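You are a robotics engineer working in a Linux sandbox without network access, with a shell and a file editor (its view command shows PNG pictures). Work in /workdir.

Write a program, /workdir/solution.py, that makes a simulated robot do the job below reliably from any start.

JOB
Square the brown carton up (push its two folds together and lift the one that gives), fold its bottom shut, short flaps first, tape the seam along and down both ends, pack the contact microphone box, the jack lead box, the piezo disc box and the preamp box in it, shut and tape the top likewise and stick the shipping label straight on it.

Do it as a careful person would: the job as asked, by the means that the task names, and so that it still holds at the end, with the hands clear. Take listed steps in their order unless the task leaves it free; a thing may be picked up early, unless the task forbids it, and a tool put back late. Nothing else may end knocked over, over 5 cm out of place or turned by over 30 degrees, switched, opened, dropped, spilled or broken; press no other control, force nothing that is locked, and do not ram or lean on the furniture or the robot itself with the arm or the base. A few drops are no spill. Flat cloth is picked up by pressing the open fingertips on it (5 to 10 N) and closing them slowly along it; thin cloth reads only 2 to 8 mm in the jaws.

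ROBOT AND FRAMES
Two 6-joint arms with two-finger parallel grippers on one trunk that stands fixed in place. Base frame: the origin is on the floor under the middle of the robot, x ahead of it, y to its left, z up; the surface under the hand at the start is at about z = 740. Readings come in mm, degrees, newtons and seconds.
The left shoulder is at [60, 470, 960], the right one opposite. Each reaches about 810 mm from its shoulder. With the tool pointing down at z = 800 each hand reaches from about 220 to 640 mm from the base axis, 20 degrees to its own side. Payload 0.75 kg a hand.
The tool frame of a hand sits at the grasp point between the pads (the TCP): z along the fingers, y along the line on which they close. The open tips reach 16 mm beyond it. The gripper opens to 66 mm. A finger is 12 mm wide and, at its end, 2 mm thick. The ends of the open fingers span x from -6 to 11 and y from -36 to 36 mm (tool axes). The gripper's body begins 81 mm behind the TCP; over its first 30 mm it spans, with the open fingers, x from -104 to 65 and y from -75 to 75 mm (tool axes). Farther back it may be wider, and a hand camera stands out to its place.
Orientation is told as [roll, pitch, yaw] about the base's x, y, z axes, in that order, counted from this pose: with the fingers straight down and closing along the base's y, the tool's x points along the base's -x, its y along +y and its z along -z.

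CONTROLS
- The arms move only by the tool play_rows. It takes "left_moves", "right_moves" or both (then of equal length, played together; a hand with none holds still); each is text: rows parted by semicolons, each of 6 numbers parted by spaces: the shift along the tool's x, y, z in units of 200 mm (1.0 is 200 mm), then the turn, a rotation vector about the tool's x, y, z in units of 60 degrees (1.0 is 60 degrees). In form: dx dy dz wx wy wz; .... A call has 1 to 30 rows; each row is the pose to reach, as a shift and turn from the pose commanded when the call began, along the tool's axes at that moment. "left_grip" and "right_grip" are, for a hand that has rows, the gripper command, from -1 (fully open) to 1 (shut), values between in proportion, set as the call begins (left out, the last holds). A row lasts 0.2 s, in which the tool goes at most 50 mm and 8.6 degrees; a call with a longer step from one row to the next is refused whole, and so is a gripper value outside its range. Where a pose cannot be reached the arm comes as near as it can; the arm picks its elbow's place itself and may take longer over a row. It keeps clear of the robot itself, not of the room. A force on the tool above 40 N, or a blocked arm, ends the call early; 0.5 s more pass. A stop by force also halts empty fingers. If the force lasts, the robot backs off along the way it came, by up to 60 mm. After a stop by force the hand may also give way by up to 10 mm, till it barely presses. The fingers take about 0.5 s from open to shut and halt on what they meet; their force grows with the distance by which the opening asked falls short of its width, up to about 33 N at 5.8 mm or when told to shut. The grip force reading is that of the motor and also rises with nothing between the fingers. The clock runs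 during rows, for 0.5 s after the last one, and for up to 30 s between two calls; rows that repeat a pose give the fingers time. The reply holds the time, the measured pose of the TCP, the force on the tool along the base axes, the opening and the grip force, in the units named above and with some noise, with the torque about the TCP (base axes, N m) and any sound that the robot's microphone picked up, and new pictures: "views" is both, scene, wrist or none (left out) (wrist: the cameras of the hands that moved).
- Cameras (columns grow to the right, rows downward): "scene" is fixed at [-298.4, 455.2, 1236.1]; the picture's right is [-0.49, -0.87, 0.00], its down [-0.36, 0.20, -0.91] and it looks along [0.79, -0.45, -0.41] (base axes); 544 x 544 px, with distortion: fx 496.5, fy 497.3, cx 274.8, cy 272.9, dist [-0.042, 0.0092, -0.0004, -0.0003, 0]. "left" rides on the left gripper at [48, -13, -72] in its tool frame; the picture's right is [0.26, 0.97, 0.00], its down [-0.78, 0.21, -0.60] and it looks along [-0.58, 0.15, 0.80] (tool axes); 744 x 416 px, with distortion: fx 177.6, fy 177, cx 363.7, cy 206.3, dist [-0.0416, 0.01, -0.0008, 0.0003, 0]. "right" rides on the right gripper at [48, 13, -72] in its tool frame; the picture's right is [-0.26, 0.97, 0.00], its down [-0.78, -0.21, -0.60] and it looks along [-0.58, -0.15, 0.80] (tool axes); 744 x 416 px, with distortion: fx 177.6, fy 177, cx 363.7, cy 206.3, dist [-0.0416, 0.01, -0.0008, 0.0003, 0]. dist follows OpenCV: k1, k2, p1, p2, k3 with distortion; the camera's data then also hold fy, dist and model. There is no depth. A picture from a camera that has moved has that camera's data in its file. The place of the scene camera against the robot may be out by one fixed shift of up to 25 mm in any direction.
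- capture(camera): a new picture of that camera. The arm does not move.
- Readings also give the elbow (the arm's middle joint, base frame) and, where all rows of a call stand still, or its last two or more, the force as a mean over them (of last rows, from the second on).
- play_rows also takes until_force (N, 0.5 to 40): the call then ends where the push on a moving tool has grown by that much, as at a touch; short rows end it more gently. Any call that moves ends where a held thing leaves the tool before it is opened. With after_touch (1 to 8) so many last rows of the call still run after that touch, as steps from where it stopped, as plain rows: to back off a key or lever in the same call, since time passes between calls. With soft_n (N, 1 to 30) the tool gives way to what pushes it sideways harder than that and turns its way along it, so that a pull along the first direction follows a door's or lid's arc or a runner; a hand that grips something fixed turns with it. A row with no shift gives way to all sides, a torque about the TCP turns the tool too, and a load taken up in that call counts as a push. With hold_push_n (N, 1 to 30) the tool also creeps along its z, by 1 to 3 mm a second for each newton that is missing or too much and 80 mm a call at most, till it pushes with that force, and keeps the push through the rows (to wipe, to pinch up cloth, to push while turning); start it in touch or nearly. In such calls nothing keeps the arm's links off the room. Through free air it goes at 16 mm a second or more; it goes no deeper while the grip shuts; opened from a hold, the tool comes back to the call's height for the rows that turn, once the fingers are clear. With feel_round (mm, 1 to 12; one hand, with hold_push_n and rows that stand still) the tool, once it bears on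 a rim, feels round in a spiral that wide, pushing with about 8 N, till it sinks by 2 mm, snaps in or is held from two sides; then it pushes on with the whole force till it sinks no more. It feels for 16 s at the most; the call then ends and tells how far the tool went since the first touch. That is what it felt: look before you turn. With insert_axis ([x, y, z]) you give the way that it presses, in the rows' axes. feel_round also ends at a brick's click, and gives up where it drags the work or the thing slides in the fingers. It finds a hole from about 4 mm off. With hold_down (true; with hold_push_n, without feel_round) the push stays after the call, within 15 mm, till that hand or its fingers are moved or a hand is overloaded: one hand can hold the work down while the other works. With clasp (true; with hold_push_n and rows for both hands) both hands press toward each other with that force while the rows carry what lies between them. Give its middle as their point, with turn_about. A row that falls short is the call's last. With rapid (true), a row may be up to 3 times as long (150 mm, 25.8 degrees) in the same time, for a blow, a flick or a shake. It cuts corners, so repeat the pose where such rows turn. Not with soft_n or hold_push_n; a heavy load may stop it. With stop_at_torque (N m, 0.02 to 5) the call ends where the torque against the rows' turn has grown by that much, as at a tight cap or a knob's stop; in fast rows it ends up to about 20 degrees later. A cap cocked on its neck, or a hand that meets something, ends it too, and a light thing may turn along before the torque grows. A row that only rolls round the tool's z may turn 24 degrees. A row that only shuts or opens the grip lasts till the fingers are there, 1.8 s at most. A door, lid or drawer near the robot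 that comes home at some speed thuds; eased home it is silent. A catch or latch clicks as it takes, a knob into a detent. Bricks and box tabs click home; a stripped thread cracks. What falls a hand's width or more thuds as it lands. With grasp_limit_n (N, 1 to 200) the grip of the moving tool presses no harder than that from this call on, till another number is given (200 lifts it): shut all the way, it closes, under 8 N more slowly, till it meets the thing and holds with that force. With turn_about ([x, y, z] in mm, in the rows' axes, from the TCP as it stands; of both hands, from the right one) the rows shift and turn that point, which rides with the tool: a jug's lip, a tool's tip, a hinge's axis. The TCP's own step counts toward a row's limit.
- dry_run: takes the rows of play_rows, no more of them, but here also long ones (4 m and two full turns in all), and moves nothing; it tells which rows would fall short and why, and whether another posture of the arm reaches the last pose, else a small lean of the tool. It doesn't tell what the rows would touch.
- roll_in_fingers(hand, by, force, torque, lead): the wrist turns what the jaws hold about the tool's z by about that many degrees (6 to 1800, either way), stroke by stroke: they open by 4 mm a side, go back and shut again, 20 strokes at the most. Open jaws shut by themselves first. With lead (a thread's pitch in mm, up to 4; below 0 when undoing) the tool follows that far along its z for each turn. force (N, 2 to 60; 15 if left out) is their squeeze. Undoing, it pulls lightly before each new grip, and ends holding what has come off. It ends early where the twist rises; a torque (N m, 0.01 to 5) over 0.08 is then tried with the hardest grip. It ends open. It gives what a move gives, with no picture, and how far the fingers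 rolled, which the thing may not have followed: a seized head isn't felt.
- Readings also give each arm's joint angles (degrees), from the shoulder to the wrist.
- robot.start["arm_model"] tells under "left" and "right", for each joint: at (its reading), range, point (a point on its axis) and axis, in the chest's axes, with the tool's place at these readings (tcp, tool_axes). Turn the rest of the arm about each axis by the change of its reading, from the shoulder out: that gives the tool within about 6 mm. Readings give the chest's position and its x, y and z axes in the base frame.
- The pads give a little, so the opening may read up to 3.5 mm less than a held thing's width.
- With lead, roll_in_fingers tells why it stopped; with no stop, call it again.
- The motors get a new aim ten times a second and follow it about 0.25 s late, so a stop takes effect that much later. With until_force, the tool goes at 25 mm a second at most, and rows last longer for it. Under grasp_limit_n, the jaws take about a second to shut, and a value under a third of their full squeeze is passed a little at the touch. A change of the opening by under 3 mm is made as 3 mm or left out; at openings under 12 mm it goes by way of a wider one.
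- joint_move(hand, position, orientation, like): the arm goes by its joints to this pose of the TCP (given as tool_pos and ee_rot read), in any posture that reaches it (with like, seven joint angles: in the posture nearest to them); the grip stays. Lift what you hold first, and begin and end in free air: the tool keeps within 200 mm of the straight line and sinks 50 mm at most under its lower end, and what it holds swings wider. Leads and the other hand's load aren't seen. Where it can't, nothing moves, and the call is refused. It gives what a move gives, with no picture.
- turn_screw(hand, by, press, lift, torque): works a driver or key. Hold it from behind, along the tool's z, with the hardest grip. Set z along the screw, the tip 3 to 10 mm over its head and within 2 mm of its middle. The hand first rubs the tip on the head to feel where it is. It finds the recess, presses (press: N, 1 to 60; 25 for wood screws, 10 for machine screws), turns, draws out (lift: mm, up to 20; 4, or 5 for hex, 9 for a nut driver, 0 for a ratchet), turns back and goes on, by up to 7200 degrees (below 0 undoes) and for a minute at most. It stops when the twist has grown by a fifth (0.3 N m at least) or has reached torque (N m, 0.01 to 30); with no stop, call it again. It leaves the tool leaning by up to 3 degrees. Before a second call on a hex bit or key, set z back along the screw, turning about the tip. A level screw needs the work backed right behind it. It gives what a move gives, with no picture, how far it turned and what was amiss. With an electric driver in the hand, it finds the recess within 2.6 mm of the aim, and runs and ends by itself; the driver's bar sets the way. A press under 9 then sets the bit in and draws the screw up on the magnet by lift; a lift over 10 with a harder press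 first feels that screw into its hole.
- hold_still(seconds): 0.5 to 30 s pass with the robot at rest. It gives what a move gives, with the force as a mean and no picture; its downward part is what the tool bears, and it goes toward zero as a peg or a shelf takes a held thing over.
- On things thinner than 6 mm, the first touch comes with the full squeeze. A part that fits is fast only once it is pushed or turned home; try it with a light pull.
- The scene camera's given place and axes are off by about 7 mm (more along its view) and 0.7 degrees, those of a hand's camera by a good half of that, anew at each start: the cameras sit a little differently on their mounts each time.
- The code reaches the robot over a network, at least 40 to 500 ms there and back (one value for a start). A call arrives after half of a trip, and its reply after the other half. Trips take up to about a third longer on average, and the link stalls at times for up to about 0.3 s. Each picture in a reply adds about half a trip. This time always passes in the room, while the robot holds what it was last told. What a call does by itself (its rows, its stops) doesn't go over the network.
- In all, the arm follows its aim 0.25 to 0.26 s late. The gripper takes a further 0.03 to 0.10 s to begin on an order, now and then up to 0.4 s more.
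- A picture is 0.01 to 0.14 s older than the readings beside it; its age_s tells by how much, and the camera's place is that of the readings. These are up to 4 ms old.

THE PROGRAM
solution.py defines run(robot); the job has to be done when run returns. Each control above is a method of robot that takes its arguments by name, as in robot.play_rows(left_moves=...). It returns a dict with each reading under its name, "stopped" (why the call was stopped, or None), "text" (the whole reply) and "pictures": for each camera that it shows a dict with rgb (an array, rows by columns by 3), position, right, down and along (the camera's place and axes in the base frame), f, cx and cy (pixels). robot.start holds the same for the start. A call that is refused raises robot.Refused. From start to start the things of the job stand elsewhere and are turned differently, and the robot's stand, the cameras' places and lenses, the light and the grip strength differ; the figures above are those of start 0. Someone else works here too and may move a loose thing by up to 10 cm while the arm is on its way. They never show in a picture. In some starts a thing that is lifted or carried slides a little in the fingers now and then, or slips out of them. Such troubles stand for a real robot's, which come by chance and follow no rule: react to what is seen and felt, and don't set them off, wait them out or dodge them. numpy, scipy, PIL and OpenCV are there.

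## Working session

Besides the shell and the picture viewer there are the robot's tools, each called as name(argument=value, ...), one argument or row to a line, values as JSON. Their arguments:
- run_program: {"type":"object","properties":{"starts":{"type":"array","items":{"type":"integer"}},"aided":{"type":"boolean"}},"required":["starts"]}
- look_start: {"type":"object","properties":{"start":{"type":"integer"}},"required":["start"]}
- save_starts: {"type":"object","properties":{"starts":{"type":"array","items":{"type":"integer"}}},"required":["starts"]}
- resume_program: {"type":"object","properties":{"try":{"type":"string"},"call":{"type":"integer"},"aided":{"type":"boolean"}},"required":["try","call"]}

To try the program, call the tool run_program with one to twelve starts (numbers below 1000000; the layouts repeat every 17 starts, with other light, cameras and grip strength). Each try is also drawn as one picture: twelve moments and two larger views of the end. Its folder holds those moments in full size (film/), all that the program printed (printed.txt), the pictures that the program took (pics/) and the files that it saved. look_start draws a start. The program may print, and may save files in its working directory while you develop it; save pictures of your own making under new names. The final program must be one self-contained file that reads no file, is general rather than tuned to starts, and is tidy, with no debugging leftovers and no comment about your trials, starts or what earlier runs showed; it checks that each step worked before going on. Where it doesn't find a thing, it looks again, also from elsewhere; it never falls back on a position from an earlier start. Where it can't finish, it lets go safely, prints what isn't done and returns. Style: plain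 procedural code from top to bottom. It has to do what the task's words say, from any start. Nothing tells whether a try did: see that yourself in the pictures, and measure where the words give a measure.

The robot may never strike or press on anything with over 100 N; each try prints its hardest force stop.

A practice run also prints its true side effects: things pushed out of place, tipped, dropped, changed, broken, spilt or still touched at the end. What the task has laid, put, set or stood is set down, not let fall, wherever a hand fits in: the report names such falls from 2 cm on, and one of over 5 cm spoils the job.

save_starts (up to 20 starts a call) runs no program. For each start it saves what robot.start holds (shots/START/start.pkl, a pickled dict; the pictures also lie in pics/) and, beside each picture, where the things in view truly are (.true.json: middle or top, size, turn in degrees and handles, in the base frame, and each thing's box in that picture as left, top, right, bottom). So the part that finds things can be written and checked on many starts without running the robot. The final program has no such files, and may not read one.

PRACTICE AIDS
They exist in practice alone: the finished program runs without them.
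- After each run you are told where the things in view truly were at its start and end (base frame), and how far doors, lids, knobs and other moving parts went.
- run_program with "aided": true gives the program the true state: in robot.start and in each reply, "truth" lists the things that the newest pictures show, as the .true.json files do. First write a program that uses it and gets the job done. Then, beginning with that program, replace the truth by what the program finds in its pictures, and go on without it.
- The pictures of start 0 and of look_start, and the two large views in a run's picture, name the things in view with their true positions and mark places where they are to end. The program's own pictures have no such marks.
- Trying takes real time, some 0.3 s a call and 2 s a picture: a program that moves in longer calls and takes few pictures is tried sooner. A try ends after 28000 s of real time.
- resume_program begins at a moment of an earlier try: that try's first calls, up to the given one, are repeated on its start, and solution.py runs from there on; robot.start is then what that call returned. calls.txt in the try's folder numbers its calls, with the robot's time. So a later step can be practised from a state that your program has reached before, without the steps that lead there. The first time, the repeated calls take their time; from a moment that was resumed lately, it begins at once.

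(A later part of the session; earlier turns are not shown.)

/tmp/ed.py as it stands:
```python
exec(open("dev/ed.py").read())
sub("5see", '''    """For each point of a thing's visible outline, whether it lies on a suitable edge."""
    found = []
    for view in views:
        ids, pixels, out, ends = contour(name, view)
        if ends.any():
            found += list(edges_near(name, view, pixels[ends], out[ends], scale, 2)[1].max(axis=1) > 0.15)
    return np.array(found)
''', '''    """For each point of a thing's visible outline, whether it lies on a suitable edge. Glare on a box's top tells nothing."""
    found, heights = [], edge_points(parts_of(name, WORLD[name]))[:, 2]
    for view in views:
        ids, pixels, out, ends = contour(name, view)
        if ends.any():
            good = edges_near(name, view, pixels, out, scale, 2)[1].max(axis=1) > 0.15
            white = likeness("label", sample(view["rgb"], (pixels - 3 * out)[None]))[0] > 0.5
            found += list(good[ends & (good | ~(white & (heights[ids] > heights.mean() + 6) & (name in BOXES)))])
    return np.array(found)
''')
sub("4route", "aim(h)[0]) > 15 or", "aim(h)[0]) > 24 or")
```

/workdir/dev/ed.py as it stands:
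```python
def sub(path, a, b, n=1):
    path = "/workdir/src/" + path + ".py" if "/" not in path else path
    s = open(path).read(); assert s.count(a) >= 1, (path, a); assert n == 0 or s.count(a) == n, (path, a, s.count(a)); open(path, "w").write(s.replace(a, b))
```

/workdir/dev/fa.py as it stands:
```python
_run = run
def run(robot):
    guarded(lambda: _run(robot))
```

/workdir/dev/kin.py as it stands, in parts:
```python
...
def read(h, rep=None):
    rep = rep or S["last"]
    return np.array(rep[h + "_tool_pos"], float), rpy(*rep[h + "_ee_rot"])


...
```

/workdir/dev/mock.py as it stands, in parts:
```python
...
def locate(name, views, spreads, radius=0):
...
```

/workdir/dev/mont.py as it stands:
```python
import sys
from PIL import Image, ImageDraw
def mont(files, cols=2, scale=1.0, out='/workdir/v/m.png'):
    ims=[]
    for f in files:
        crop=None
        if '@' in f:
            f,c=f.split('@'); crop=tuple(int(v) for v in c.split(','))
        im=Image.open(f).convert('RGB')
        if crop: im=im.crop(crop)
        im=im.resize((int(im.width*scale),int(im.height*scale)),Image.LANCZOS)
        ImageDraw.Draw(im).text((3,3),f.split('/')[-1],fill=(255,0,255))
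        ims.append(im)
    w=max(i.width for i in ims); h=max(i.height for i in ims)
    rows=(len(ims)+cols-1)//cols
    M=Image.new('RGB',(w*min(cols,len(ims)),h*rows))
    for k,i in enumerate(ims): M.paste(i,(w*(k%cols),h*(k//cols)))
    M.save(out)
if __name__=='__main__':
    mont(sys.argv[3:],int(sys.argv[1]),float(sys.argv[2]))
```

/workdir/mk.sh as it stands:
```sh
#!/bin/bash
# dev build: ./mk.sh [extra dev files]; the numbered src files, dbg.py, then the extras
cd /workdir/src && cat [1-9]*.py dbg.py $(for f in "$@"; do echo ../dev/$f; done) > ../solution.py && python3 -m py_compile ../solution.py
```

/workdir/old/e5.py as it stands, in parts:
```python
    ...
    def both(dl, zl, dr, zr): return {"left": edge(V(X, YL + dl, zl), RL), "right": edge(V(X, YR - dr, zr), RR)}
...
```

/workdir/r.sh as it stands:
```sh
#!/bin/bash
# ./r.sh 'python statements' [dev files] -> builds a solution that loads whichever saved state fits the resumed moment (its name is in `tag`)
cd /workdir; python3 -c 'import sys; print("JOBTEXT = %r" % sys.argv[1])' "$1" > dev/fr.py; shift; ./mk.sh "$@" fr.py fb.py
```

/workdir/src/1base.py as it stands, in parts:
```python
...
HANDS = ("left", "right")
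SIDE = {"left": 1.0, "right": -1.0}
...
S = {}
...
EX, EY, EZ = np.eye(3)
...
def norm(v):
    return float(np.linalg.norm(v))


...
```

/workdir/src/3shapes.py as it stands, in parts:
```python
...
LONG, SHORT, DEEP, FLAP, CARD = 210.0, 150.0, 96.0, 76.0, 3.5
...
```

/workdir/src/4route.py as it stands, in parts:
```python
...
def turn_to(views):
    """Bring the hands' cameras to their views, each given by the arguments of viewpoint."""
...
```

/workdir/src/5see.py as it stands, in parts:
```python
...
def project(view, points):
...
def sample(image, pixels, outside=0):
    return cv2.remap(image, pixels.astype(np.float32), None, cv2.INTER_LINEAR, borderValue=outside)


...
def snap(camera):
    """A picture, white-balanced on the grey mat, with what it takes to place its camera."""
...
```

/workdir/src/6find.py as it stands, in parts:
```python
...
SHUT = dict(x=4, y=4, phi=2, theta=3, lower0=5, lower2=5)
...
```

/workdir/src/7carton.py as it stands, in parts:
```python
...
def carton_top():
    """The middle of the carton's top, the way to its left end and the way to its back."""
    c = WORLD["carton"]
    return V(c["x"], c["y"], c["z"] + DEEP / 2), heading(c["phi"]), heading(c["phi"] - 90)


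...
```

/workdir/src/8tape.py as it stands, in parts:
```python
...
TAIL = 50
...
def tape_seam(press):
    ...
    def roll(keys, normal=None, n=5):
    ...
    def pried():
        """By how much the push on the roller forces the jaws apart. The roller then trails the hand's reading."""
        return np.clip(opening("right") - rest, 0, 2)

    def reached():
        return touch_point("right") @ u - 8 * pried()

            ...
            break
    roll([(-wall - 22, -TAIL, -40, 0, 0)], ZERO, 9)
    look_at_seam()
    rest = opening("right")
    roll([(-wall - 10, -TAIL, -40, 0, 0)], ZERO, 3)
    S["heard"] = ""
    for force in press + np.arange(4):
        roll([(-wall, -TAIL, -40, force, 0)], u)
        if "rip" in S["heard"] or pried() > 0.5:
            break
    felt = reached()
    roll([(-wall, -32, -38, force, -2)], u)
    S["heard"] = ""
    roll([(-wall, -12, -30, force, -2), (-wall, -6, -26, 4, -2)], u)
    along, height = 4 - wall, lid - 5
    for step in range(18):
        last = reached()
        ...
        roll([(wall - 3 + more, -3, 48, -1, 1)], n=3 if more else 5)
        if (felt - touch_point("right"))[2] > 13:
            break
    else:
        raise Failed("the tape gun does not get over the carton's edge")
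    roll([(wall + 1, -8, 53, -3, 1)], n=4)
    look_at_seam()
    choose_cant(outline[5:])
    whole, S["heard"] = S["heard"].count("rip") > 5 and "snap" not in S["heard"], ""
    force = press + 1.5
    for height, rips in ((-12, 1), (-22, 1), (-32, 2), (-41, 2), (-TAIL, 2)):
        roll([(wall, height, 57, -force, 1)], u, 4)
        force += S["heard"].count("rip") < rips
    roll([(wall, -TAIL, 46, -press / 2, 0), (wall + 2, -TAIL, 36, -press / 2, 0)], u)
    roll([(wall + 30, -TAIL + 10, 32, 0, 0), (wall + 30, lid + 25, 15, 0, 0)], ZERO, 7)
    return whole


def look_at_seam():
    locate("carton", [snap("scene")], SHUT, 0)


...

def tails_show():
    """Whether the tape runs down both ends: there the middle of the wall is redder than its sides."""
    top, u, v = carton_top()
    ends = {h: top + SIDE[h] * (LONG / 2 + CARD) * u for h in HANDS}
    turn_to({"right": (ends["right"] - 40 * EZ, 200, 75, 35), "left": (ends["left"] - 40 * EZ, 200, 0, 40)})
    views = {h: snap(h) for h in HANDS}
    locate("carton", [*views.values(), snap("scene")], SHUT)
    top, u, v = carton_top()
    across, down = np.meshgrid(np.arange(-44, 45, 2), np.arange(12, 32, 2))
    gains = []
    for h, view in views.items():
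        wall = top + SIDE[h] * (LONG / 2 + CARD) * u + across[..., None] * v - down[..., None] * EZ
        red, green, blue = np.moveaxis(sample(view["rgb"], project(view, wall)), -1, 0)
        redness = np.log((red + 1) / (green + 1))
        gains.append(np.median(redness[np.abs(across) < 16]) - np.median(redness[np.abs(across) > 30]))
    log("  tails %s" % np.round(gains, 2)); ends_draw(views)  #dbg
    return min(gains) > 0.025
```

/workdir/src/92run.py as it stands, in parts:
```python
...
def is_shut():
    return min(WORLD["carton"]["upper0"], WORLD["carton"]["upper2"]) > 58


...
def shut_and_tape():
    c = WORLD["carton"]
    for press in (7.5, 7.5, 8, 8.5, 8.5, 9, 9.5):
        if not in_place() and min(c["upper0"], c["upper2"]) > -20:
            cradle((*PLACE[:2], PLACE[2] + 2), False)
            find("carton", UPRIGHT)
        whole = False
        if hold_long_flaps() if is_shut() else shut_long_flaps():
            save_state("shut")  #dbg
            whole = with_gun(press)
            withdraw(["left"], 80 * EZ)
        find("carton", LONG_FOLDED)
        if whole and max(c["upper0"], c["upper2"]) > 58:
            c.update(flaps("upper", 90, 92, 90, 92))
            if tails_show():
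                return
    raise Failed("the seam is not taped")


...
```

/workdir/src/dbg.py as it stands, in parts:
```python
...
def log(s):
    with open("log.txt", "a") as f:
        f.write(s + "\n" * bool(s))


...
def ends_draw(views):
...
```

```bash
cd /workdir && cat src/5see.py src/6find.py
```

```text
# ---------------------------------------------------------------- seeing

HUES = {"carton": [(36, 16, 0.16, 1)], "gun": [(0, 13, 0.3, 1), (29, 10, 0.58, 1), (27, 14, 0.13, 0.4)],
        "contact microphone box": [(148, 28, 0.2, 1)], "jack lead box": [(212, 22, 0.27, 1)],
        "piezo disc box": [(53, 11, 0.42, 1)], "preamp box": [(357, 16, 0.2, 1)]}
OPPONENTS = V((0.12, 0.2, 0.06), (1, -1, 0), (0.5, 0.5, -1))


def ramp(x, low, high):
    return np.clip((x - low) / (high - low), 0, 1)


def likeness(name, rgb):
    """From 0 to 1, how much each pixel of a picture has the thing's colour."""
    hue, saturation, value = np.moveaxis(cv2.cvtColor(rgb.astype(np.float32), cv2.COLOR_RGB2HSV), -1, 0)
    if name == "label":
        return ramp(value, 130, 200) * ramp(saturation, 0.25, 0.13)
    saturation = saturation * (1 + ramp(value, 225, 250))
    shades = [weight * ramp(np.abs(wrap(hue - middle)), 1.4 * width, 0.8 * width) * ramp(saturation, 0.7 * least, 1.3 * least)
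              for middle, width, least, weight in HUES[name]]
    return ramp(value, 12, 35) * np.max(shades, axis=0)


def eye(view):
    """The calibrated place and axes of the camera that took a view."""
    c = view["camera"]
    p, R = fk(c, view["arms"][c][0] + S["offset"][c]) if c in HANDS else (ZERO, np.eye(3))
    place, axes = S["seat"][c]
    return p + R @ (place + S["mount"][c][:3]), R @ axes @ spin(S["mount"][c][3:])


def project(view, points):
    p, R = eye(view)
    local = (points - p) @ R
    x, y = np.moveaxis(np.clip(local[..., :2] / np.maximum(local[..., 2:], 1e-3), -3, 3), -1, 0)
    (k1, k2, p1, p2, k3), r2, K = view["dist"], x * x + y * y, view["lens"]
    gain = 1 + r2 * (k1 + r2 * (k2 + r2 * k3))
    return np.stack([K[0, 2] + K[0, 0] * (x * gain + 2 * p1 * x * y + p2 * (r2 + 2 * x * x)),
                     K[1, 2] + K[1, 1] * (y * gain + 2 * p2 * x * y + p1 * (r2 + 2 * y * y))], axis=-1)


def rays(view, pixels):
    flat = cv2.undistortPoints(pixels.reshape(-1, 1, 2).astype(float), view["lens"], view["dist"])[:, 0]
    ways = np.c_[flat, np.ones(len(flat))] @ eye(view)[1].T
    return ways / np.linalg.norm(ways, axis=1)[:, None]


def sample(image, pixels, outside=0):
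    return cv2.remap(image, pixels.astype(np.float32), None, cv2.INTER_LINEAR, borderValue=outside)


def cast(origin, ways, solids):
    """How far each ray goes before it meets one of the solids."""
    normals, offsets, firsts = solids
    slope = ways @ normals.T + 1e-12
    t = (offsets - normals @ origin) / slope
    enter = np.maximum.reduceat(np.where(slope < 0, t, -1e9), firsts, axis=1)
    leave = np.minimum.reduceat(np.where(slope > 0, t, 1e9), firsts, axis=1)
    return np.where((enter < leave) & (enter > 0), enter, 1e4).min(axis=1)


def mask(view):
    """Note how far each pixel of a view sees before the robot is in the way; gives the pixels that see the table."""
    size = view["rgb"].shape
    grid = np.mgrid[1.5:size[0]:4, 1.5:size[1]:4][::-1].transpose(1, 2, 0)
    origin, ways, body, parts = eye(view)[0], rays(view, grid), [], FIXTURES[1:]
    for h, (angles, width) in view["arms"].items():
        parts += finger_parts(fk(h, angles + S["offset"][h]), width)
        if h != view["camera"]:
            body += list(balls(h, angles + S["offset"][h], width)[2 * len(FINGER_BALLS):] - np.r_[origin, -5])
    body = np.array(body)
    along = ways @ body[:, :3].T
    meets = (along > 0) & (np.sum(body[:, :3] ** 2, axis=1) - along ** 2 < body[:, 3] ** 2)
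    free = np.minimum(np.where(meets, along, 1e4).min(axis=1), cast(origin, ways, planes(parts)))
    view["free"] = cv2.resize(cv2.erode(free.reshape(grid.shape[:2]), np.ones((3, 3))), size[1::-1],
                              interpolation=cv2.INTER_NEAREST).astype(np.float32)
    return grid.reshape(-1, 2)[cast(origin, ways, planes(FIXTURES[:1])) < free]


def snap(camera):
    """A picture, white-balanced on the grey mat, with what it takes to place its camera."""
    reply = S["robot"].capture(camera=camera)
    picture = reply["pictures"][camera]
    if camera not in S["seat"]:
        p, R = reading(camera) if camera in HANDS else (ZERO, np.eye(3))
        S["seat"][camera] = (R.T @ (picture["position"] - p),
                             R.T @ np.column_stack([picture["right"], picture["down"], picture["along"]]))
    view = dict(camera=camera, arms={h: (motors(h), opening(h)) for h in HANDS},
                rgb=np.array(picture["rgb"], np.float32), dist=np.array(picture.get("dist", np.zeros(5)), float),
                lens=V((picture["f"], 0, picture["cx"]), (0, picture.get("fy", picture["f"]), picture["cy"]), (0, 0, 1)))
    columns, rows = mask(view).astype(int).T
    colours = view["rgb"][rows, columns]
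    grey = colours[(np.ptp(colours, axis=1) < 0.27 * colours.max(axis=1)) & (colours.max(axis=1) < 240)
                   & (colours.min(axis=1) > 70) & (colours[:, 2] > 0.87 * colours[:, 0])]
    S["cast"].setdefault(camera, [np.ones((1, 3))]).append(grey / grey.mean(axis=1, keepdims=True))
    view["rgb"] /= np.median(np.vstack(S["cast"][camera][:12]), axis=0)
    keep_shot(camera, reply)  #dbg
    return view


def contour(name, view, alone=False):
    """The edge points of a thing that a view shows as the border of a coloured face.

    Gives their numbers, their pixels, the way out of the face, and whether the thing ends there.
    """
    parts, origin = parts_of(name, WORLD[name]), eye(view)[0]
    points = edge_points(parts)
    ways = np.vstack([shape["ways"] @ R.T for shape, p, R in parts])
    normals = np.vstack([shape["normals"][shape["faces"]] @ R.T for shape, p, R in parts])
    distance = np.linalg.norm(points - origin, axis=1)
    sight = (points - origin) / distance[:, None]
    shown = (np.sum(normals * sight[:, None], axis=2) < 0) & np.vstack([shape["broad"][shape["faces"]] for shape, p, R in parts])
    pixels = project(view, points)
    if alone:
        clear = cast(origin, sight, planes(parts)) > distance - 3
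    else:
        clear = np.minimum(cast(origin, sight, obstacles(props=False)), sample(view["free"], pixels[None])[0]) > distance - 3
    ids = np.flatnonzero((shown.sum(axis=1) == 1) & clear)
    if not len(ids):
        return ids, pixels[ids], pixels[ids], clear[ids]
    pixels, outward = pixels[ids], normals[ids, shown[ids, 0].astype(int)]
    out = (project(view, points[ids] + ways[ids]) - pixels) @ V((0, 1), (-1, 0))
    out *= (np.sign(np.sum(out * (project(view, points[ids] + outward) - pixels), axis=1)) / (np.linalg.norm(out, axis=1) + 1e-9))[:, None]
    inside, outside = (cast(origin, rays(view, pixels + k * out), planes(parts)) < distance[ids] + 400 for k in (-3, 4))
    return ids[inside], pixels[inside], out[inside], ~outside[inside]


def edges_near(name, view, pixels, out, scale, span=10):
    """Across each contour point: where colour edges lie (in steps of `scale` pixels) and how well they suit."""
    across = np.arange(-span - 3, span + 4) * scale
    image = cv2.GaussianBlur(view["rgb"], (0, 0), 0.5 * scale)
    lines = pixels[:, None] + across[:, None] * out[:, None]
    beside = (out @ V((0, 1), (-1, 0)))[:, None] * 1.5 * scale
    colours = sum(sample(image, lines + k * beside) for k in (-1, 0, 1)) / 3
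    like, shades = likeness(name, colours), colours @ OPPONENTS.T
    step = np.linalg.norm(shades[:, 2:] - shades[:, :-2], axis=2)
    before, here, after = step[:, 1:-3], step[:, 2:-2], step[:, 3:-1]
    inside, outside = np.maximum(like[:, :-6], like[:, 1:-5]), np.minimum(like[:, 5:-1], like[:, 6:])
    seen = sample(view["free"], lines) > 150
    suit = (here > before) * (here >= after) * here / (here + 15) * inside * (1 - 0.65 * outside) * seen[:, :-6] * seen[:, 6:]
    return np.arange(-span, span + 1) + np.clip(0.5 * (after - before) / (2 * here - after - before + 1e-6), -0.5, 0.5), suit


def refine(names, views, unknowns, scales):
    """Fit unknowns, each (holder, key, spread), so that the things' edges lie on those in the views."""
    spreads, total = V(*[spread for holder, key, spread in unknowns]), np.zeros(len(unknowns))
    for scale in scales:
        seen = [(name, view, *contour(name, view)[:3]) for name in names for view in views]
        seen = [entry for entry in seen if len(entry[2])]
        if not seen:
            return

        def across():
            points = {name: edge_points(parts_of(name, WORLD[name])) for name in names}
            return np.concatenate([np.sum((project(view, points[name][ids]) - pixels) * out, axis=1)
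                                   for name, view, ids, pixels, out in seen]) / scale

        slopes = []
        for holder, key, spread in unknowns:
            holder[key] += 0.01 * spread
            slopes.append(across() / 0.01)
            holder[key] -= 0.01 * spread
        J, change = np.transpose(slopes), np.zeros(len(unknowns))
        places, suit = map(np.vstack, zip(*[edges_near(name, view, pixels, out, scale) for name, view, ids, pixels, out in seen]))
        for width in (4.5, 3.5, 2.6, 2, 1.5, 1.2, 1.2):
            weights = suit * np.exp(-0.5 * ((places - (J @ change)[:, None]) / width) ** 2)
            weights /= (weights.sum(axis=1, keepdims=True) + 0.25) * 2 * width ** 2
            change = np.linalg.solve((J.T * weights.sum(axis=1)) @ J + np.eye(len(unknowns)),
                                     J.T @ np.sum(weights * places, axis=1) - total)
        total += change
        for (holder, key, spread), amount in zip(unknowns, change * spreads):
            holder[key] += amount


def matches(name, views, scale=1):
    """For each point of a thing's visible outline, whether it lies on a suitable edge. Glare on a box's top tells nothing."""
    found, heights = [], edge_points(parts_of(name, WORLD[name]))[:, 2]
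    for view in views:
        ids, pixels, out, ends = contour(name, view)
        if ends.any():
            good = edges_near(name, view, pixels, out, scale, 2)[1].max(axis=1) > 0.15
            white = likeness("label", sample(view["rgb"], (pixels - 3 * out)[None]))[0] > 0.5
            found += list(good[ends & (good | ~(white & (heights[ids] > heights.mean() + 6) & (name in BOXES)))])
    return np.array(found)


def support(name, views):
    found = matches(name, views)
    return found.sum() / (len(found) + 6)


def try_angles(flap, views):
    """Find how far a flap has sprung back toward upright. Its present angle stays unless another suits the views clearly better."""
    c, scores = WORLD["carton"], {}
    for angle in (c[flap], *np.arange(min(c[flap], 0) - 8, max(c[flap], 0) + 9, 8)):
        c[flap] = angle
        scores.setdefault(angle, np.sum(matches("carton", views, 2) - 0.7) + (0 if scores else 4))
    c[flap] = max(scores, key=scores.get)


def search(name, views, radius, turns):
    """The places (x, y, phi) round a thing's present one where its outline best parts its colour from the rest."""
    thing, step = WORLD[name], max(radius / 22, 5)
    shifts = np.mgrid[-radius:radius + 1:step, -radius:radius + 1:step, 0:1].reshape(3, -1).T
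    maps = [cv2.GaussianBlur(np.where(view["free"] > 300, likeness(name, view["rgb"]), 0).astype(np.float32), (0, 0), 1.5)
            for view in views]
    first, found = thing["phi"], []
    for turn in turns:
        thing["phi"] = first + turn
        points, score = edge_points(parts_of(name, thing)), np.zeros(len(shifts))
        for view, like in zip(views, maps):
            origin = eye(view)[0]
            ids, pixels, out, ends = contour(name, view, alone=True)
            if ends.any():
                pick = np.flatnonzero(ends)[::1 + ends.sum() // 60]
                moved = points[ids[pick]] + shifts[:, None]
                margin = out[pick] * (1.4 * step * view["lens"][0, 0] / np.linalg.norm(moved - origin, axis=2))[..., None]
                pixels = project(view, moved)
                seen = sample(view["free"], pixels + margin) > 300
                score += np.mean(seen * (sample(like, pixels - margin) - sample(like, pixels + margin)), axis=1)
        found += [(score[i], V(thing["x"], thing["y"], thing["phi"]) + shifts[i]) for i in np.argsort(-score)[:30]]
    thing["phi"], best = first, []
    for score, place in sorted(found, key=lambda entry: -entry[0]):
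        if all(norm(place - other_place) > 25 for other_place in best):
            best.append(place)
    return best[:3]


# ---------------------------------------------------------------- finding things

LOOSE = dict(x=8, y=8, z=4, phi=10, roll=7, pitch=7)
FLAT = dict(x=8, y=8, z=1.5, phi=6)
LYING = dict(x=8, y=8, phi=4, theta=6)
UPRIGHT = dict(x=8, y=8, z=1, phi=5, theta=5, upper0=8, upper1=8, upper2=8, upper3=8)
SHUT = dict(x=4, y=4, phi=2, theta=3, lower0=5, lower2=5)
SPRUNG = 9
SHORT_FOLDED = dict(UPRIGHT, upper1=SPRUNG, upper3=SPRUNG)
LONG_FOLDED = dict(SHUT, x=8, y=8, phi=4, upper0=SPRUNG, upper2=SPRUNG)
CALIBRATION_VIEWS = ((280, 0, 70, 0), (250, -50, 55, -40), (270, 55, 60, 70), (300, 25, 42, -80), (250, -30, 50, 110),
                     (270, 70, 50, 0), (280, -60, 60, 40), (210, 0, 62, -110), (330, 10, 38, 25))
COVERS = {"gun": V((80, 25, 0, 58), (140, -15, 0, 36), (180, -28, 0, 32), (-45, 0, 0, 20), (-92, 0, 0, 20)),
          "label": V((-30, 0, 0, 42), (30, 0, 0, 42))}
OTHER_VIEWS = ((300, 0, 70), (290, -60, 55), (290, 60, 55))


def middle_of(name):
    return np.mean([p for shape, p, R in parts_of(name, WORLD[name])], axis=0)


def unknowns_of(name, spreads):
    return [(WORLD[name], key, spread) for key, spread in spreads.items()]


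def locate(name, views, spreads, radius=130):
    """Update a thing's pose from the views: near its last place, else within the radius. Tells whether it showed."""
    thing, last = WORLD[name], dict(WORLD[name])

    def attempt(**start):
        thing.update(last, **start)
        refine([name], views, unknowns_of(name, spreads), (5, 3, 2, 1, 1)["base" not in thing:])
        angles = {key: thing[key] for key in spreads if spreads[key] == SPRUNG}
        for flap in angles:
            try_angles(flap, views)
        if any(thing[flap] != angles[flap] for flap in angles):
            refine([name], views, unknowns_of(name, spreads), (3, 2, 1, 1))
        return support(name, views), dict(thing)

    tries = [attempt()]
    if "base" in thing:
        tries += [attempt(pitch=k * spreads["pitch"]) for k in (-2.2, 2.2)]
        if max(share for share, fit in tries) < 0.7:
            tries += [attempt(pitch=k * spreads["pitch"], **dict(zip("xyz", -slide * thing["base"][1][2])))
                      for slide in (10, 20, 30, 40) for k in (-2.2, 0)]
    elif tries[0][0] < 0.75 and radius:
        thing.update(last)
        turns = range(-90, 90, 15) if name in BOXES else range(-40, 41, 8)
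        tries += [attempt(x=x, y=y, phi=phi) for x, y, phi in search(name, views, radius, turns)]
    share, best = max(tries, key=lambda entry: entry[0] + 0.06 * (entry is tries[0]))
    thing.update(best)  #dbg
    report(name, views, share, len(tries))  #dbg
    thing.update(best if share > 0.55 else last)
    return share > 0.55


def look_for(name, spreads, hands=HANDS):
    """Go and look at a thing, from other sides too if need be. Tells whether it showed."""
    views = []
    for standpoint, radius in zip(OTHER_VIEWS, (130, 250, 250)):
        turn_to({h: (middle_of(name) + 30 * SIDE[h] * EY * (len(hands) - 1), *standpoint) for h in hands})
        views = views[-3:] + [snap(camera) for camera in (*hands, "scene")]
        if locate(name, views, spreads, radius):
            return True
    return False


def find(name, spreads, hands=HANDS):
    if not look_for(name, spreads, hands):
        raise Failed("the %s is not to be seen" % name)
    return WORLD[name]


def reach_for(name, spreads, paths, width):
    """Swing to the start of paths that lead to a thing. Tells whether the thing is still in its place."""
    thing, last = WORLD[name], dict(WORLD[name])
    reach(paths, {h: width for h in paths})
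    settle(paths)
    views = [snap(camera) for camera in (*paths, "scene")]
    if not locate(name, views, spreads):
        log("  unseen: support %.2f of %d" % (support(name, views), len(matches(name, views))))  #dbg
        return np.sum(matches(name, views) - 0.3) > -8
    if norm([thing[key] - last[key] for key in ("x", "y", "phi")]) > 9:
        log("  MOVED %s" % np.round([thing[key] - last[key] for key in ("x", "y", "phi")]))  #dbg
        return False
    thing.update(last)
    return True


def take(h, name, way, grasp):
    """Note that a hand takes a thing up. The way is a pair of tool poses, at the thing's place and above it."""
    S["origin"].setdefault(name, (way, pose_of(WORLD.pop(name))[0]))
    carry(h, name, grasp)


def carry(h, name, grasp):
    """Note that a hand holds a thing, at the pose `grasp` in the tool's frame."""
    (p, R), cover = grasp, COVERS.get(name, V((0, 0, 0, 48)))
    S["holding"][h], S["grasp"][h], S["held"][h] = name, grasp, np.c_[p + cover[:, :3] @ R.T, cover[:, 3]]
    if name == "gun":
        S["load"][h], S["contact"][h] = (3.5, p + R @ V(70, 16, 0)), p + R @ ROLLER


def empty(h):
    S["holding"][h], S["held"][h], S["load"][h], S["contact"][h] = None, np.zeros((0, 4)), (0.0, ZERO), 16 * EZ


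def release(h, z=None):
    """Note that a thing has left a hand and lies below it, with its middle at the height z or else as high as at first."""
    name, (p, R), (place, axes) = S["holding"][h], where(h), S["grasp"][h]
    WORLD[name] = dict(zip("xy", p + R @ place), z=z or S["origin"][name][1][2], phi=bearing(R @ axes[:, 0]), roll=0, pitch=0)
    empty(h)


def lay_back(h):
    """Lay what a hand holds down where it lay at first."""
    way, place = S["origin"][S["holding"][h]]
    down, above = (shifted(pose, place - way[0][1] @ S["grasp"][h][0] - way[0][0]) for pose in way)
    near, close = line(down, above, (0.5, 0.1))
    reach({h: [above, down]})
    go({h: near}, 12)
    settle([h])
    go({h: close}, 8)
    release(h)
    go({h: shifted(down, -2 * EZ)}, 5)
    show("laid back", [h])  #dbg
    grip([h], opening(h) + 32, grasp_limit_n=200)
    go({h: near}, 12)


def holds(h, width):
    return abs(opening(h) - width + 1) < 4


def bring(h, pose):
    """The tool pose that brings what the hand holds to a pose."""
    p, R = S["grasp"][h]
    return pose[0] - pose[1] @ R.T @ p, pose[1] @ R.T


def look_in_hand(h, name, spreads, cameras):
    """Measure how a thing sits in the hand. Tells whether it showed."""
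    (p, R), (place, axes) = where(h), S["grasp"][h]
    WORLD[name] = dict(base=(p + R @ place, R @ axes), x=0, y=0, z=0, phi=0, roll=0, pitch=0)
    empty(h)
    shown = locate(name, [snap(camera) for camera in cameras], spreads, 0)
    place, axes = pose_of(WORLD.pop(name))
    carry(h, name, (R.T @ (place - p), R.T @ axes))
    return shown


def calibrate():
    """Find the flat carton, and from many looks at it the joints' offsets and the cameras' mounts."""
    S["props"] = [(block(600, 1400, 160), V(500, 0, TABLE), np.eye(3))]
    WORLD["carton"] = dict(x=450, y=0, z=0, phi=90, theta=2, tilt=0, **flaps("upper", 0, 0, 0, 0), **flaps("lower", 0, 0, 0, 0))
    swing({h: parked(h) for h in HANDS}, {h: 66 for h in HANDS})
    unknowns = unknowns_of("carton", dict(x=15, y=15, phi=5))
    unknowns += [(S["offset"][h], i, spread) for h in HANDS for i, spread in enumerate((1, 0.5, 0.5, 3, 2, 3))]
    unknowns += [(S["mount"][c], i, spread) for c in S["mount"]
                 for i, spread in enumerate(np.repeat((4, 0.3) if c in HANDS else (12, 0.7), 3))]
    for attempt in range(3):
        views = [snap("scene")]
        if not locate("carton", views, dict(x=15, y=15, phi=5), 220):
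            find("carton", dict(x=15, y=15, phi=5))
        target = middle_of("carton")
        S["props"][1:] = [(LEAFLET, level(target, TABLE), np.eye(3))]
        for i in range(len(CALIBRATION_VIEWS)):
            turn_to({h: (target + 70 * SIDE[h] * EY, *CALIBRATION_VIEWS[i - 3 * (h == "left")]) for h in HANDS[::(-1) ** i]})
            views += [snap(h) for h in HANDS]
        for scales in ((6, 4, 3, 2), (1, 1, 1)):
            refine(["carton"], views, unknowns, scales)
            for view in views:
                mask(view)
        for h in HANDS:
            resync(h)
        if np.percentile([support("carton", [view]) for view in views], 15) > 0.6:
            return
        for values in (*S["offset"].values(), *S["mount"].values()):
            values[:] = 0
    raise Failed("the cameras do not agree on the carton")


def survey():
    """Find the boxes on the carton's left, and the tape gun and the label on its right."""
    target, views = middle_of("carton"), []
    for standpoint in OTHER_VIEWS:
        turn_to({"left": (target + 330 * EY, *standpoint), "right": (target - 360 * EY + 30 * EZ, *standpoint)})
        views += [snap(h) for h in HANDS]
    views.append(snap("scene"))
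    S["props"] = S["props"][1:]
    guesses = [(name, 310, TABLE + 6 + size[2] / 2, LOOSE) for name, size in BOXES.items()]
    for name, aside, z, spreads in guesses + [("gun", -290, TABLE + 29, FLAT), ("label", -430, TABLE + 75, FLAT)]:
        WORLD[name] = dict(x=target[0], y=target[1] + aside, z=z, phi=0, roll=0, pitch=0)
        if not locate(name, views, spreads, 230):
            find(name, spreads, HANDS[aside < 0:][:1])
    label = WORLD["label"]
    S["props"].append((block(118, 120, 148), level(middle_of("label"), TABLE) + 26 * heading(label["phi"]), about_z(label["phi"])))
```

```bash
cd /workdir && python3 - <<'E'
exec(open("dev/ed.py").read())
s = open("src/8tape.py").read()
i = s.index("def tails_show")
s = s[:i] + '''def tail_shows(view, end):
    """Whether the tape runs down an end of the carton (1: left, -1: right): the wall's middle then differs in colour from its sides."""
    top, u, v = carton_top()
    across, down = np.meshgrid(np.arange(-44, 45, 2), np.arange(12, 32, 2))
    wall = top + end * (LONG / 2 + CARD) * u + across[..., None] * v - down[..., None] * EZ
    shades = np.log(sample(view["rgb"], project(view, wall)) + 1)
    tint = shades - shades[..., 1:2]
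    contrast = norm(np.median(tint[np.abs(across) < 16], axis=0) - np.median(tint[np.abs(across) > 30], axis=0))
    log("  tails %d %.2f" % (end, contrast))  #dbg
    return contrast > 0.035


def tails_show():
    """Look at both ends of the carton, from a second side if need be. Tells whether the tape runs down both."""
    unseen = HANDS
    for standpoints in (dict(left=(200, 0, 40), right=(200, 75, 35)), dict(left=(200, 35, 52), right=(200, 40, 52))):
        top, u, v = carton_top()
        turn_to({h: (top + SIDE[h] * LONG / 2 * u - 40 * EZ, *standpoints[h]) for h in unseen[::-1]})
        views = {h: snap(h) for h in HANDS}
        locate("carton", [*views.values(), snap("scene")], SHUT)
        unseen = [h for h in unseen if not tail_shows(views[h], SIDE[h])]
        ends_draw(views); unseen = HANDS if S.pop("twice", 0) else unseen  #dbg
        if not unseen:
            return True
    return False
'''
open("src/8tape.py", "w").write(s)
sub("8tape", '''    for height, rips in ((-12, 1), (-22, 1), (-32, 2), (-41, 2), (-TAIL, 2)):
        roll([(wall, height, 57, -force, 1)], u, 4)
        force += S["heard"].count("rip") < rips
    roll([(wall, -TAIL, 46, -press / 2, 0), (wall + 2, -TAIL, 36, -press / 2, 0)], u)
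''', '''    for heights in ((-12, -22, -32, -41, -TAIL), (-32, -14, -23, -32, -41, -TAIL)):
        for height in heights:
            force = S["weak"].pop(0) if S.get("weak") else force  #dbg
            roll([(wall, height, 57, -force, 1)], u, 4)
            force += rips() < 1 + (height < -30) and force < press + 5
        if rips() > 1:
            break
    whole &= rips() > 1
    roll([(wall, -TAIL, 46, -press / 2, 0), (wall + 2, -TAIL, 36, -press / 2, 0)], u)
''')
sub("8tape", '''    whole, S["heard"] = S["heard"].count("rip") > 5 and "snap" not in S["heard"], ""
''', '''    whole, S["heard"] = rips() > 5 and "snap" not in S["heard"], ""
''')
sub("8tape", '''        if "rip" in S["heard"] or pried() > 0.5:''', '''        if rips() or pried() > 0.5:''')
sub("8tape", '''def look_at_seam():''', '''def rips():
    """How often the tape was heard to run off its roll; it does so about every 25 mm."""
    return S["heard"].count("rip")


def look_at_seam():''')
sub("92run", '''    for press in (7.5, 7.5, 8, 8.5, 8.5, 9, 9.5):
''', '''    for attempt, press in enumerate((7.5, 7.5, 8, 8.5, 8.5, 9, 9.5)):
''')
sub("92run", '''        if whole and max(c["upper0"], c["upper2"]) > 58:''', '''        if whole and max(c["upper0"], c["upper2"]) > 58 or attempt > 3 and is_shut():''')
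E
./r.sh 'S["joints"]=1; S["twice"]=1; S["weak"]=[9,4,4,4,4,12]; log("whole %s" % tape_seam(7.5)); lay_back("right"); withdraw(["left"], 80*EZ); find("carton", LONG_FOLDED); tails_show()'
```

```text
(no output)
```

resume_program(
  try="092_start33",
  call=161,
  aided=true,
)

```text
start 33: the program ran to its end; ended at 486 s after 118 calls; force stops 0; side effects: none; picture: runs/098_start33/film.png
truly, at the start (base frame, mm): brown carton middle [474.0, 35.0, 742.0], turned -90.0 degrees; contact microphone box middle [512.0, 381.0, 767.0], turned -77.0 degrees; brown carton inside top [432.0, 35.0, 818.0], turned -90.0 degrees; jack lead box middle [381.0, 328.0, 765.0], turned -28.0 degrees; piezo disc box middle [637.0, 232.0, 761.0], turned 45.0 degrees; preamp box middle [499.0, 203.0, 764.0], turned 88.0 degrees; shipping label middle [454.0, -485.0, 815.0], turned -79.0 degrees; brown carton back bottom flap middle [388.0, -115.0, 751.0], turned to 0.0 degrees (shut 90.0, open 0.0); brown carton back wall middle [475.0, -115.0, 751.0], turned to 178.0 degrees (shut 90.0, open 0.0); brown carton front bottom flap middle [388.0, 35.0, 742.0], turned to 0.0 degrees (shut 90.0, open 0.0); brown carton left bottom flap middle [392.0, 65.0, 748.0], turned to 0.0 degrees (shut 90.0, open 0.0); brown carton left wall middle [474.0, 65.0, 748.0], turned to 2.0 degrees (shut 90.0, open 0.0); brown carton back top flap middle [561.0, -115.0, 751.0], turned to 0.0 degrees (shut 90.0, open 0.0); red tape gun middle [477.0, -323.0, 769.0], turned 6.0 degrees; brown carton front top flap middle [561.0, 35.0, 742.0], turned to 0.0 degrees (shut 90.0, open 0.0); brown carton left top flap middle [557.0, 65.0, 748.0], turned to 0.0 degrees (shut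 90.0, open 0.0)
truly, at the end (base frame, mm): brown carton middle [334.0, -105.0, 864.0], turned -36.0 degrees; contact microphone box middle [512.0, 381.0, 767.0], turned -77.0 degrees; brown carton inside top [380.0, -43.0, 906.0], turned -36.0 degrees; jack lead box middle [381.0, 328.0, 765.0], turned -28.0 degrees; piezo disc box middle [637.0, 232.0, 761.0], turned 45.0 degrees; preamp box middle [499.0, 203.0, 764.0], turned 88.0 degrees; shipping label middle [454.0, -485.0, 815.0], turned -79.0 degrees; brown carton left bottom flap middle [325.0, -5.0, 906.0], turned to 92.9 degrees (shut 90.0, open 0.0); brown carton right bottom flap middle [438.0, -84.0, 907.0], turned to 91.3 degrees (shut 90.0, open 0.0); brown carton left wall middle [295.0, 19.0, 864.0], turned to 88.2 degrees (shut 90.0, open 0.0); brown carton back bottom flap middle [406.0, -14.0, 912.0], turned to 90.4 degrees (shut 90.0, open 0.0); brown carton right wall middle [468.0, -107.0, 864.0], turned to 88.2 degrees (shut 90.0, open 0.0); brown carton back wall middle [428.0, 17.0, 864.0], turned to 91.8 degrees (shut 90.0, open 0.0); brown carton front bottom flap middle [357.0, -74.0, 912.0], turned to 90.3 degrees (shut 90.0, open 0.0); brown carton left top flap middle [294.0, 19.0, 782.0], turned to -1.2 degrees (shut 90.0, open 0.0); brown carton right top flap middle [467.0, -107.0, 782.0], turned to 1.0 degrees (shut 90.0, open 0.0)
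truly, parts that move: brown carton back bottom flap turns from 90 (shut) to 0 (open) degrees: 0 at the start, 0 to 90.4 on the way, 90.4 at the end; brown carton back wall turns from 90 (shut) to 0 (open) degrees: 178 at the start, 91.4 to 178 on the way, 91.8 at the end; brown carton front bottom flap turns from 90 (shut) to 0 (open) degrees: 0 at the start, 0 to 90.4 on the way, 90.3 at the end; brown carton left bottom flap turns from 90 (shut) to 0 (open) degrees: 0 at the start, 0 to 92.9 on the way, 92.9 at the end; brown carton left wall turns from 90 (shut) to 0 (open) degrees: 2 at the start, 2 to 88.6 on the way, 88.2 at the end; brown carton back top flap turns from 90 (shut) to 0 (open) degrees: 0 at the start, -1.5 to 2.8 on the way, 1.5 at the end; brown carton front top flap turns from 90 (shut) to 0 (open) degrees: 0 at the start, 0 to 1.7 on the way, 1.7 at the end; brown carton left top flap turns from 90 (shut) to 0 (open) degrees: 0 at the start, -1.3 to 0 on the way, -1.2 at the end
```

```bash
cd /workdir && grep -E "read|tails|whole|Fail" runs/098_start33/log.txt | sed -E 's/ L\[[^]]*\]//; s/ F \[/ F[/; s/ way\[[^]]*\]//' | tail -23 | cut -c1-170; python3 dev/mont.py 1 0.7 runs/098_start33/ends.jpg
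```

```text
   108  13  40 read [119,-2,0] F[-9,-11,-8] w 22.0 true [124,-10,-1] lean 39 tip 0 c [2,2] q[89,29,58,-52,76,24] e[0.4,0.3,0.9,0.6,-0.5,2.7] r
   118  -3  48 read [119,0,-12] F[-8,-10,-6] w 22.0 true [124,-10,-11] lean 48 tip 0 c [2,2] q[93,36,55,-59,80,26] e[-0.3,0.2,0.5,0.4,-0.2,1.8] 
   122  -8  53 read [117,1,-16] F[-5,-7,-3] w 22.0 true [123,-9,-18] lean 52 tip 0 c [2,2] q[95,41,51,-63,83,25] e[-0.9,0.4,0.0,0.5,0.1,1.7] 
   120 -12  57 read [105,0,-18] F[-7,-13,-6] w 22.9 true [119,-5,-30] lean 52 tip -1 c [0,0] q[96,46,45,-65,86,23] e[-1.6,0.2,0.3,0.1,0.9,1.7] r
   120 -22  57 read [106,6,-26] F[7,8,-6] w 22.9 true [123,-4,-40] lean 52 tip 1 c [0,0] q[96,46,48,-66,85,25] e[-1.4,-0.6,2.2,-0.3,-1.5,0.7] 
   120 -32  57 read [107,3,-38] F[9,10,-3] w 22.9 true [122,-5,-51] lean 53 tip 0 c [0,0] q[96,46,49,-66,84,26] e[-1.2,-1.5,3.8,-0.3,-1.8,1.7] 
   120 -41  57 read [105,-1,-48] F[14,14,-6] w 22.9 true [119,-10,-60] lean 53 tip 1 c [0,0] q[96,47,50,-66,83,28] e[-1.1,-2.0,5.1,-0.2,-1.9,1.6] 
   120 -50  57 read [106,0,-50] F[12,12,-4] w 22.9 true [121,-10,-63] lean 53 tip 1 c [0,0] q[96,47,51,-66,83,29] e[-1.1,-2.4,4.6,-0.3,-1.6,1.4] 
   120 -32  57 read [101,1,-28] F[8,4,-10] w 23.2 true [120,-9,-43] lean 50 tip -1 c [0,0] q[96,47,48,-66,84,26] e[-1.6,-3.8,6.0,-0.6,-1.5,3.6] r
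   120 -14  57 read [99,6,-5] F[7,3,-9] w 23.4 true [119,-5,-21] lean 50 tip -0 c [0,0] q[96,46,45,-65,85,23] e[-1.8,-4.4,6.4,-0.6,-2.5,2.3] r
   120 -23  57 read [100,4,-15] F[10,5,-2] w 23.6 true [121,-8,-33] lean 50 tip 0 c [0,0] q[96,47,47,-66,85,25] e[-1.7,-4.7,7.1,-0.5,-2.8,2.1] 
   120 -32  57 read [99,2,-30] F[7,0,0] w 23.6 true [120,-9,-48] lean 50 tip 0 c [0,0] q[96,47,48,-66,84,26] e[-1.7,-4.3,7.5,-0.4,-2.8,2.6] r
   120 -41  57 read [100,1,-42] F[8,2,0] w 23.6 true [120,-12,-58] lean 50 tip 1 c [0,0] q[96,47,49,-66,83,27] e[-1.6,-4.0,7.4,-0.3,-2.8,2.2] 
   120 -50  57 read [100,2,-50] F[7,1,2] w 23.6 true [119,-12,-66] lean 51 tip 1 c [0,0] q[96,47,51,-66,83,29] e[-1.6,-3.7,6.8,-0.3,-2.6,1.8] 
   120 -50  46 read [103,-2,-52] F[11,13,-5] w 23.2 true [123,-10,-65] lean 41 tip 0 c [0,0] q[93,37,60,-59,76,32] e[-0.9,-3.6,7.1,-1.2,-3.4,1.5] 
   122 -50  36 read [110,-2,-52] F[10,13,-3] w 23.0 true [131,-6,-62] lean 31 tip -1 c [0,0] q[88,30,66,-52,69,33] e[-0.9,-2.8,5.1,-0.8,-2.8,1.2] 
   150 -40  32 read [160,-3,-41] F[-7,-9,-7] w 23.0 true [185,-7,-50] lean 24 tip -1 c [0,0] q[89,30,61,-48,71,32] e[0.3,-2.2,3.3,0.8,-2.6,1.1] 
   150  39  15 read [153,1,36] F[2,3,-7] w 22.1 true [167,-4,31] lean 13 tip -1 c [0,0] q[79,21,56,-28,71,21] e[0.3,-0.6,1.5,-0.5,-1.3,1.1] snap
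whole True
  tails 1 0.75
  tails -1 0.25
  tails 1 0.59
  tails -1 0.17
```

View /workdir/v/m.png

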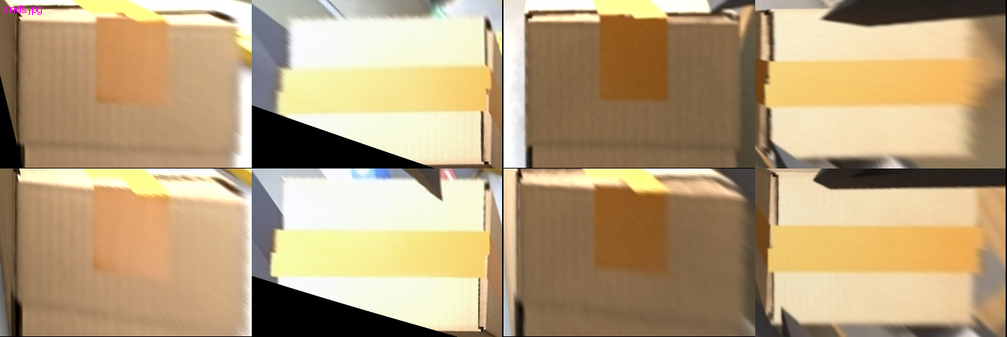

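```bash
cd /workdir
sed -i '/S\["weak"\]/d' src/8tape.py && sed -i 's/ends_draw(views); unseen = HANDS if S.pop("twice", 0) else unseen/ends_draw(views)/' src/8tape.py && ./mk.sh fa.py
```

```text
(no output)
```

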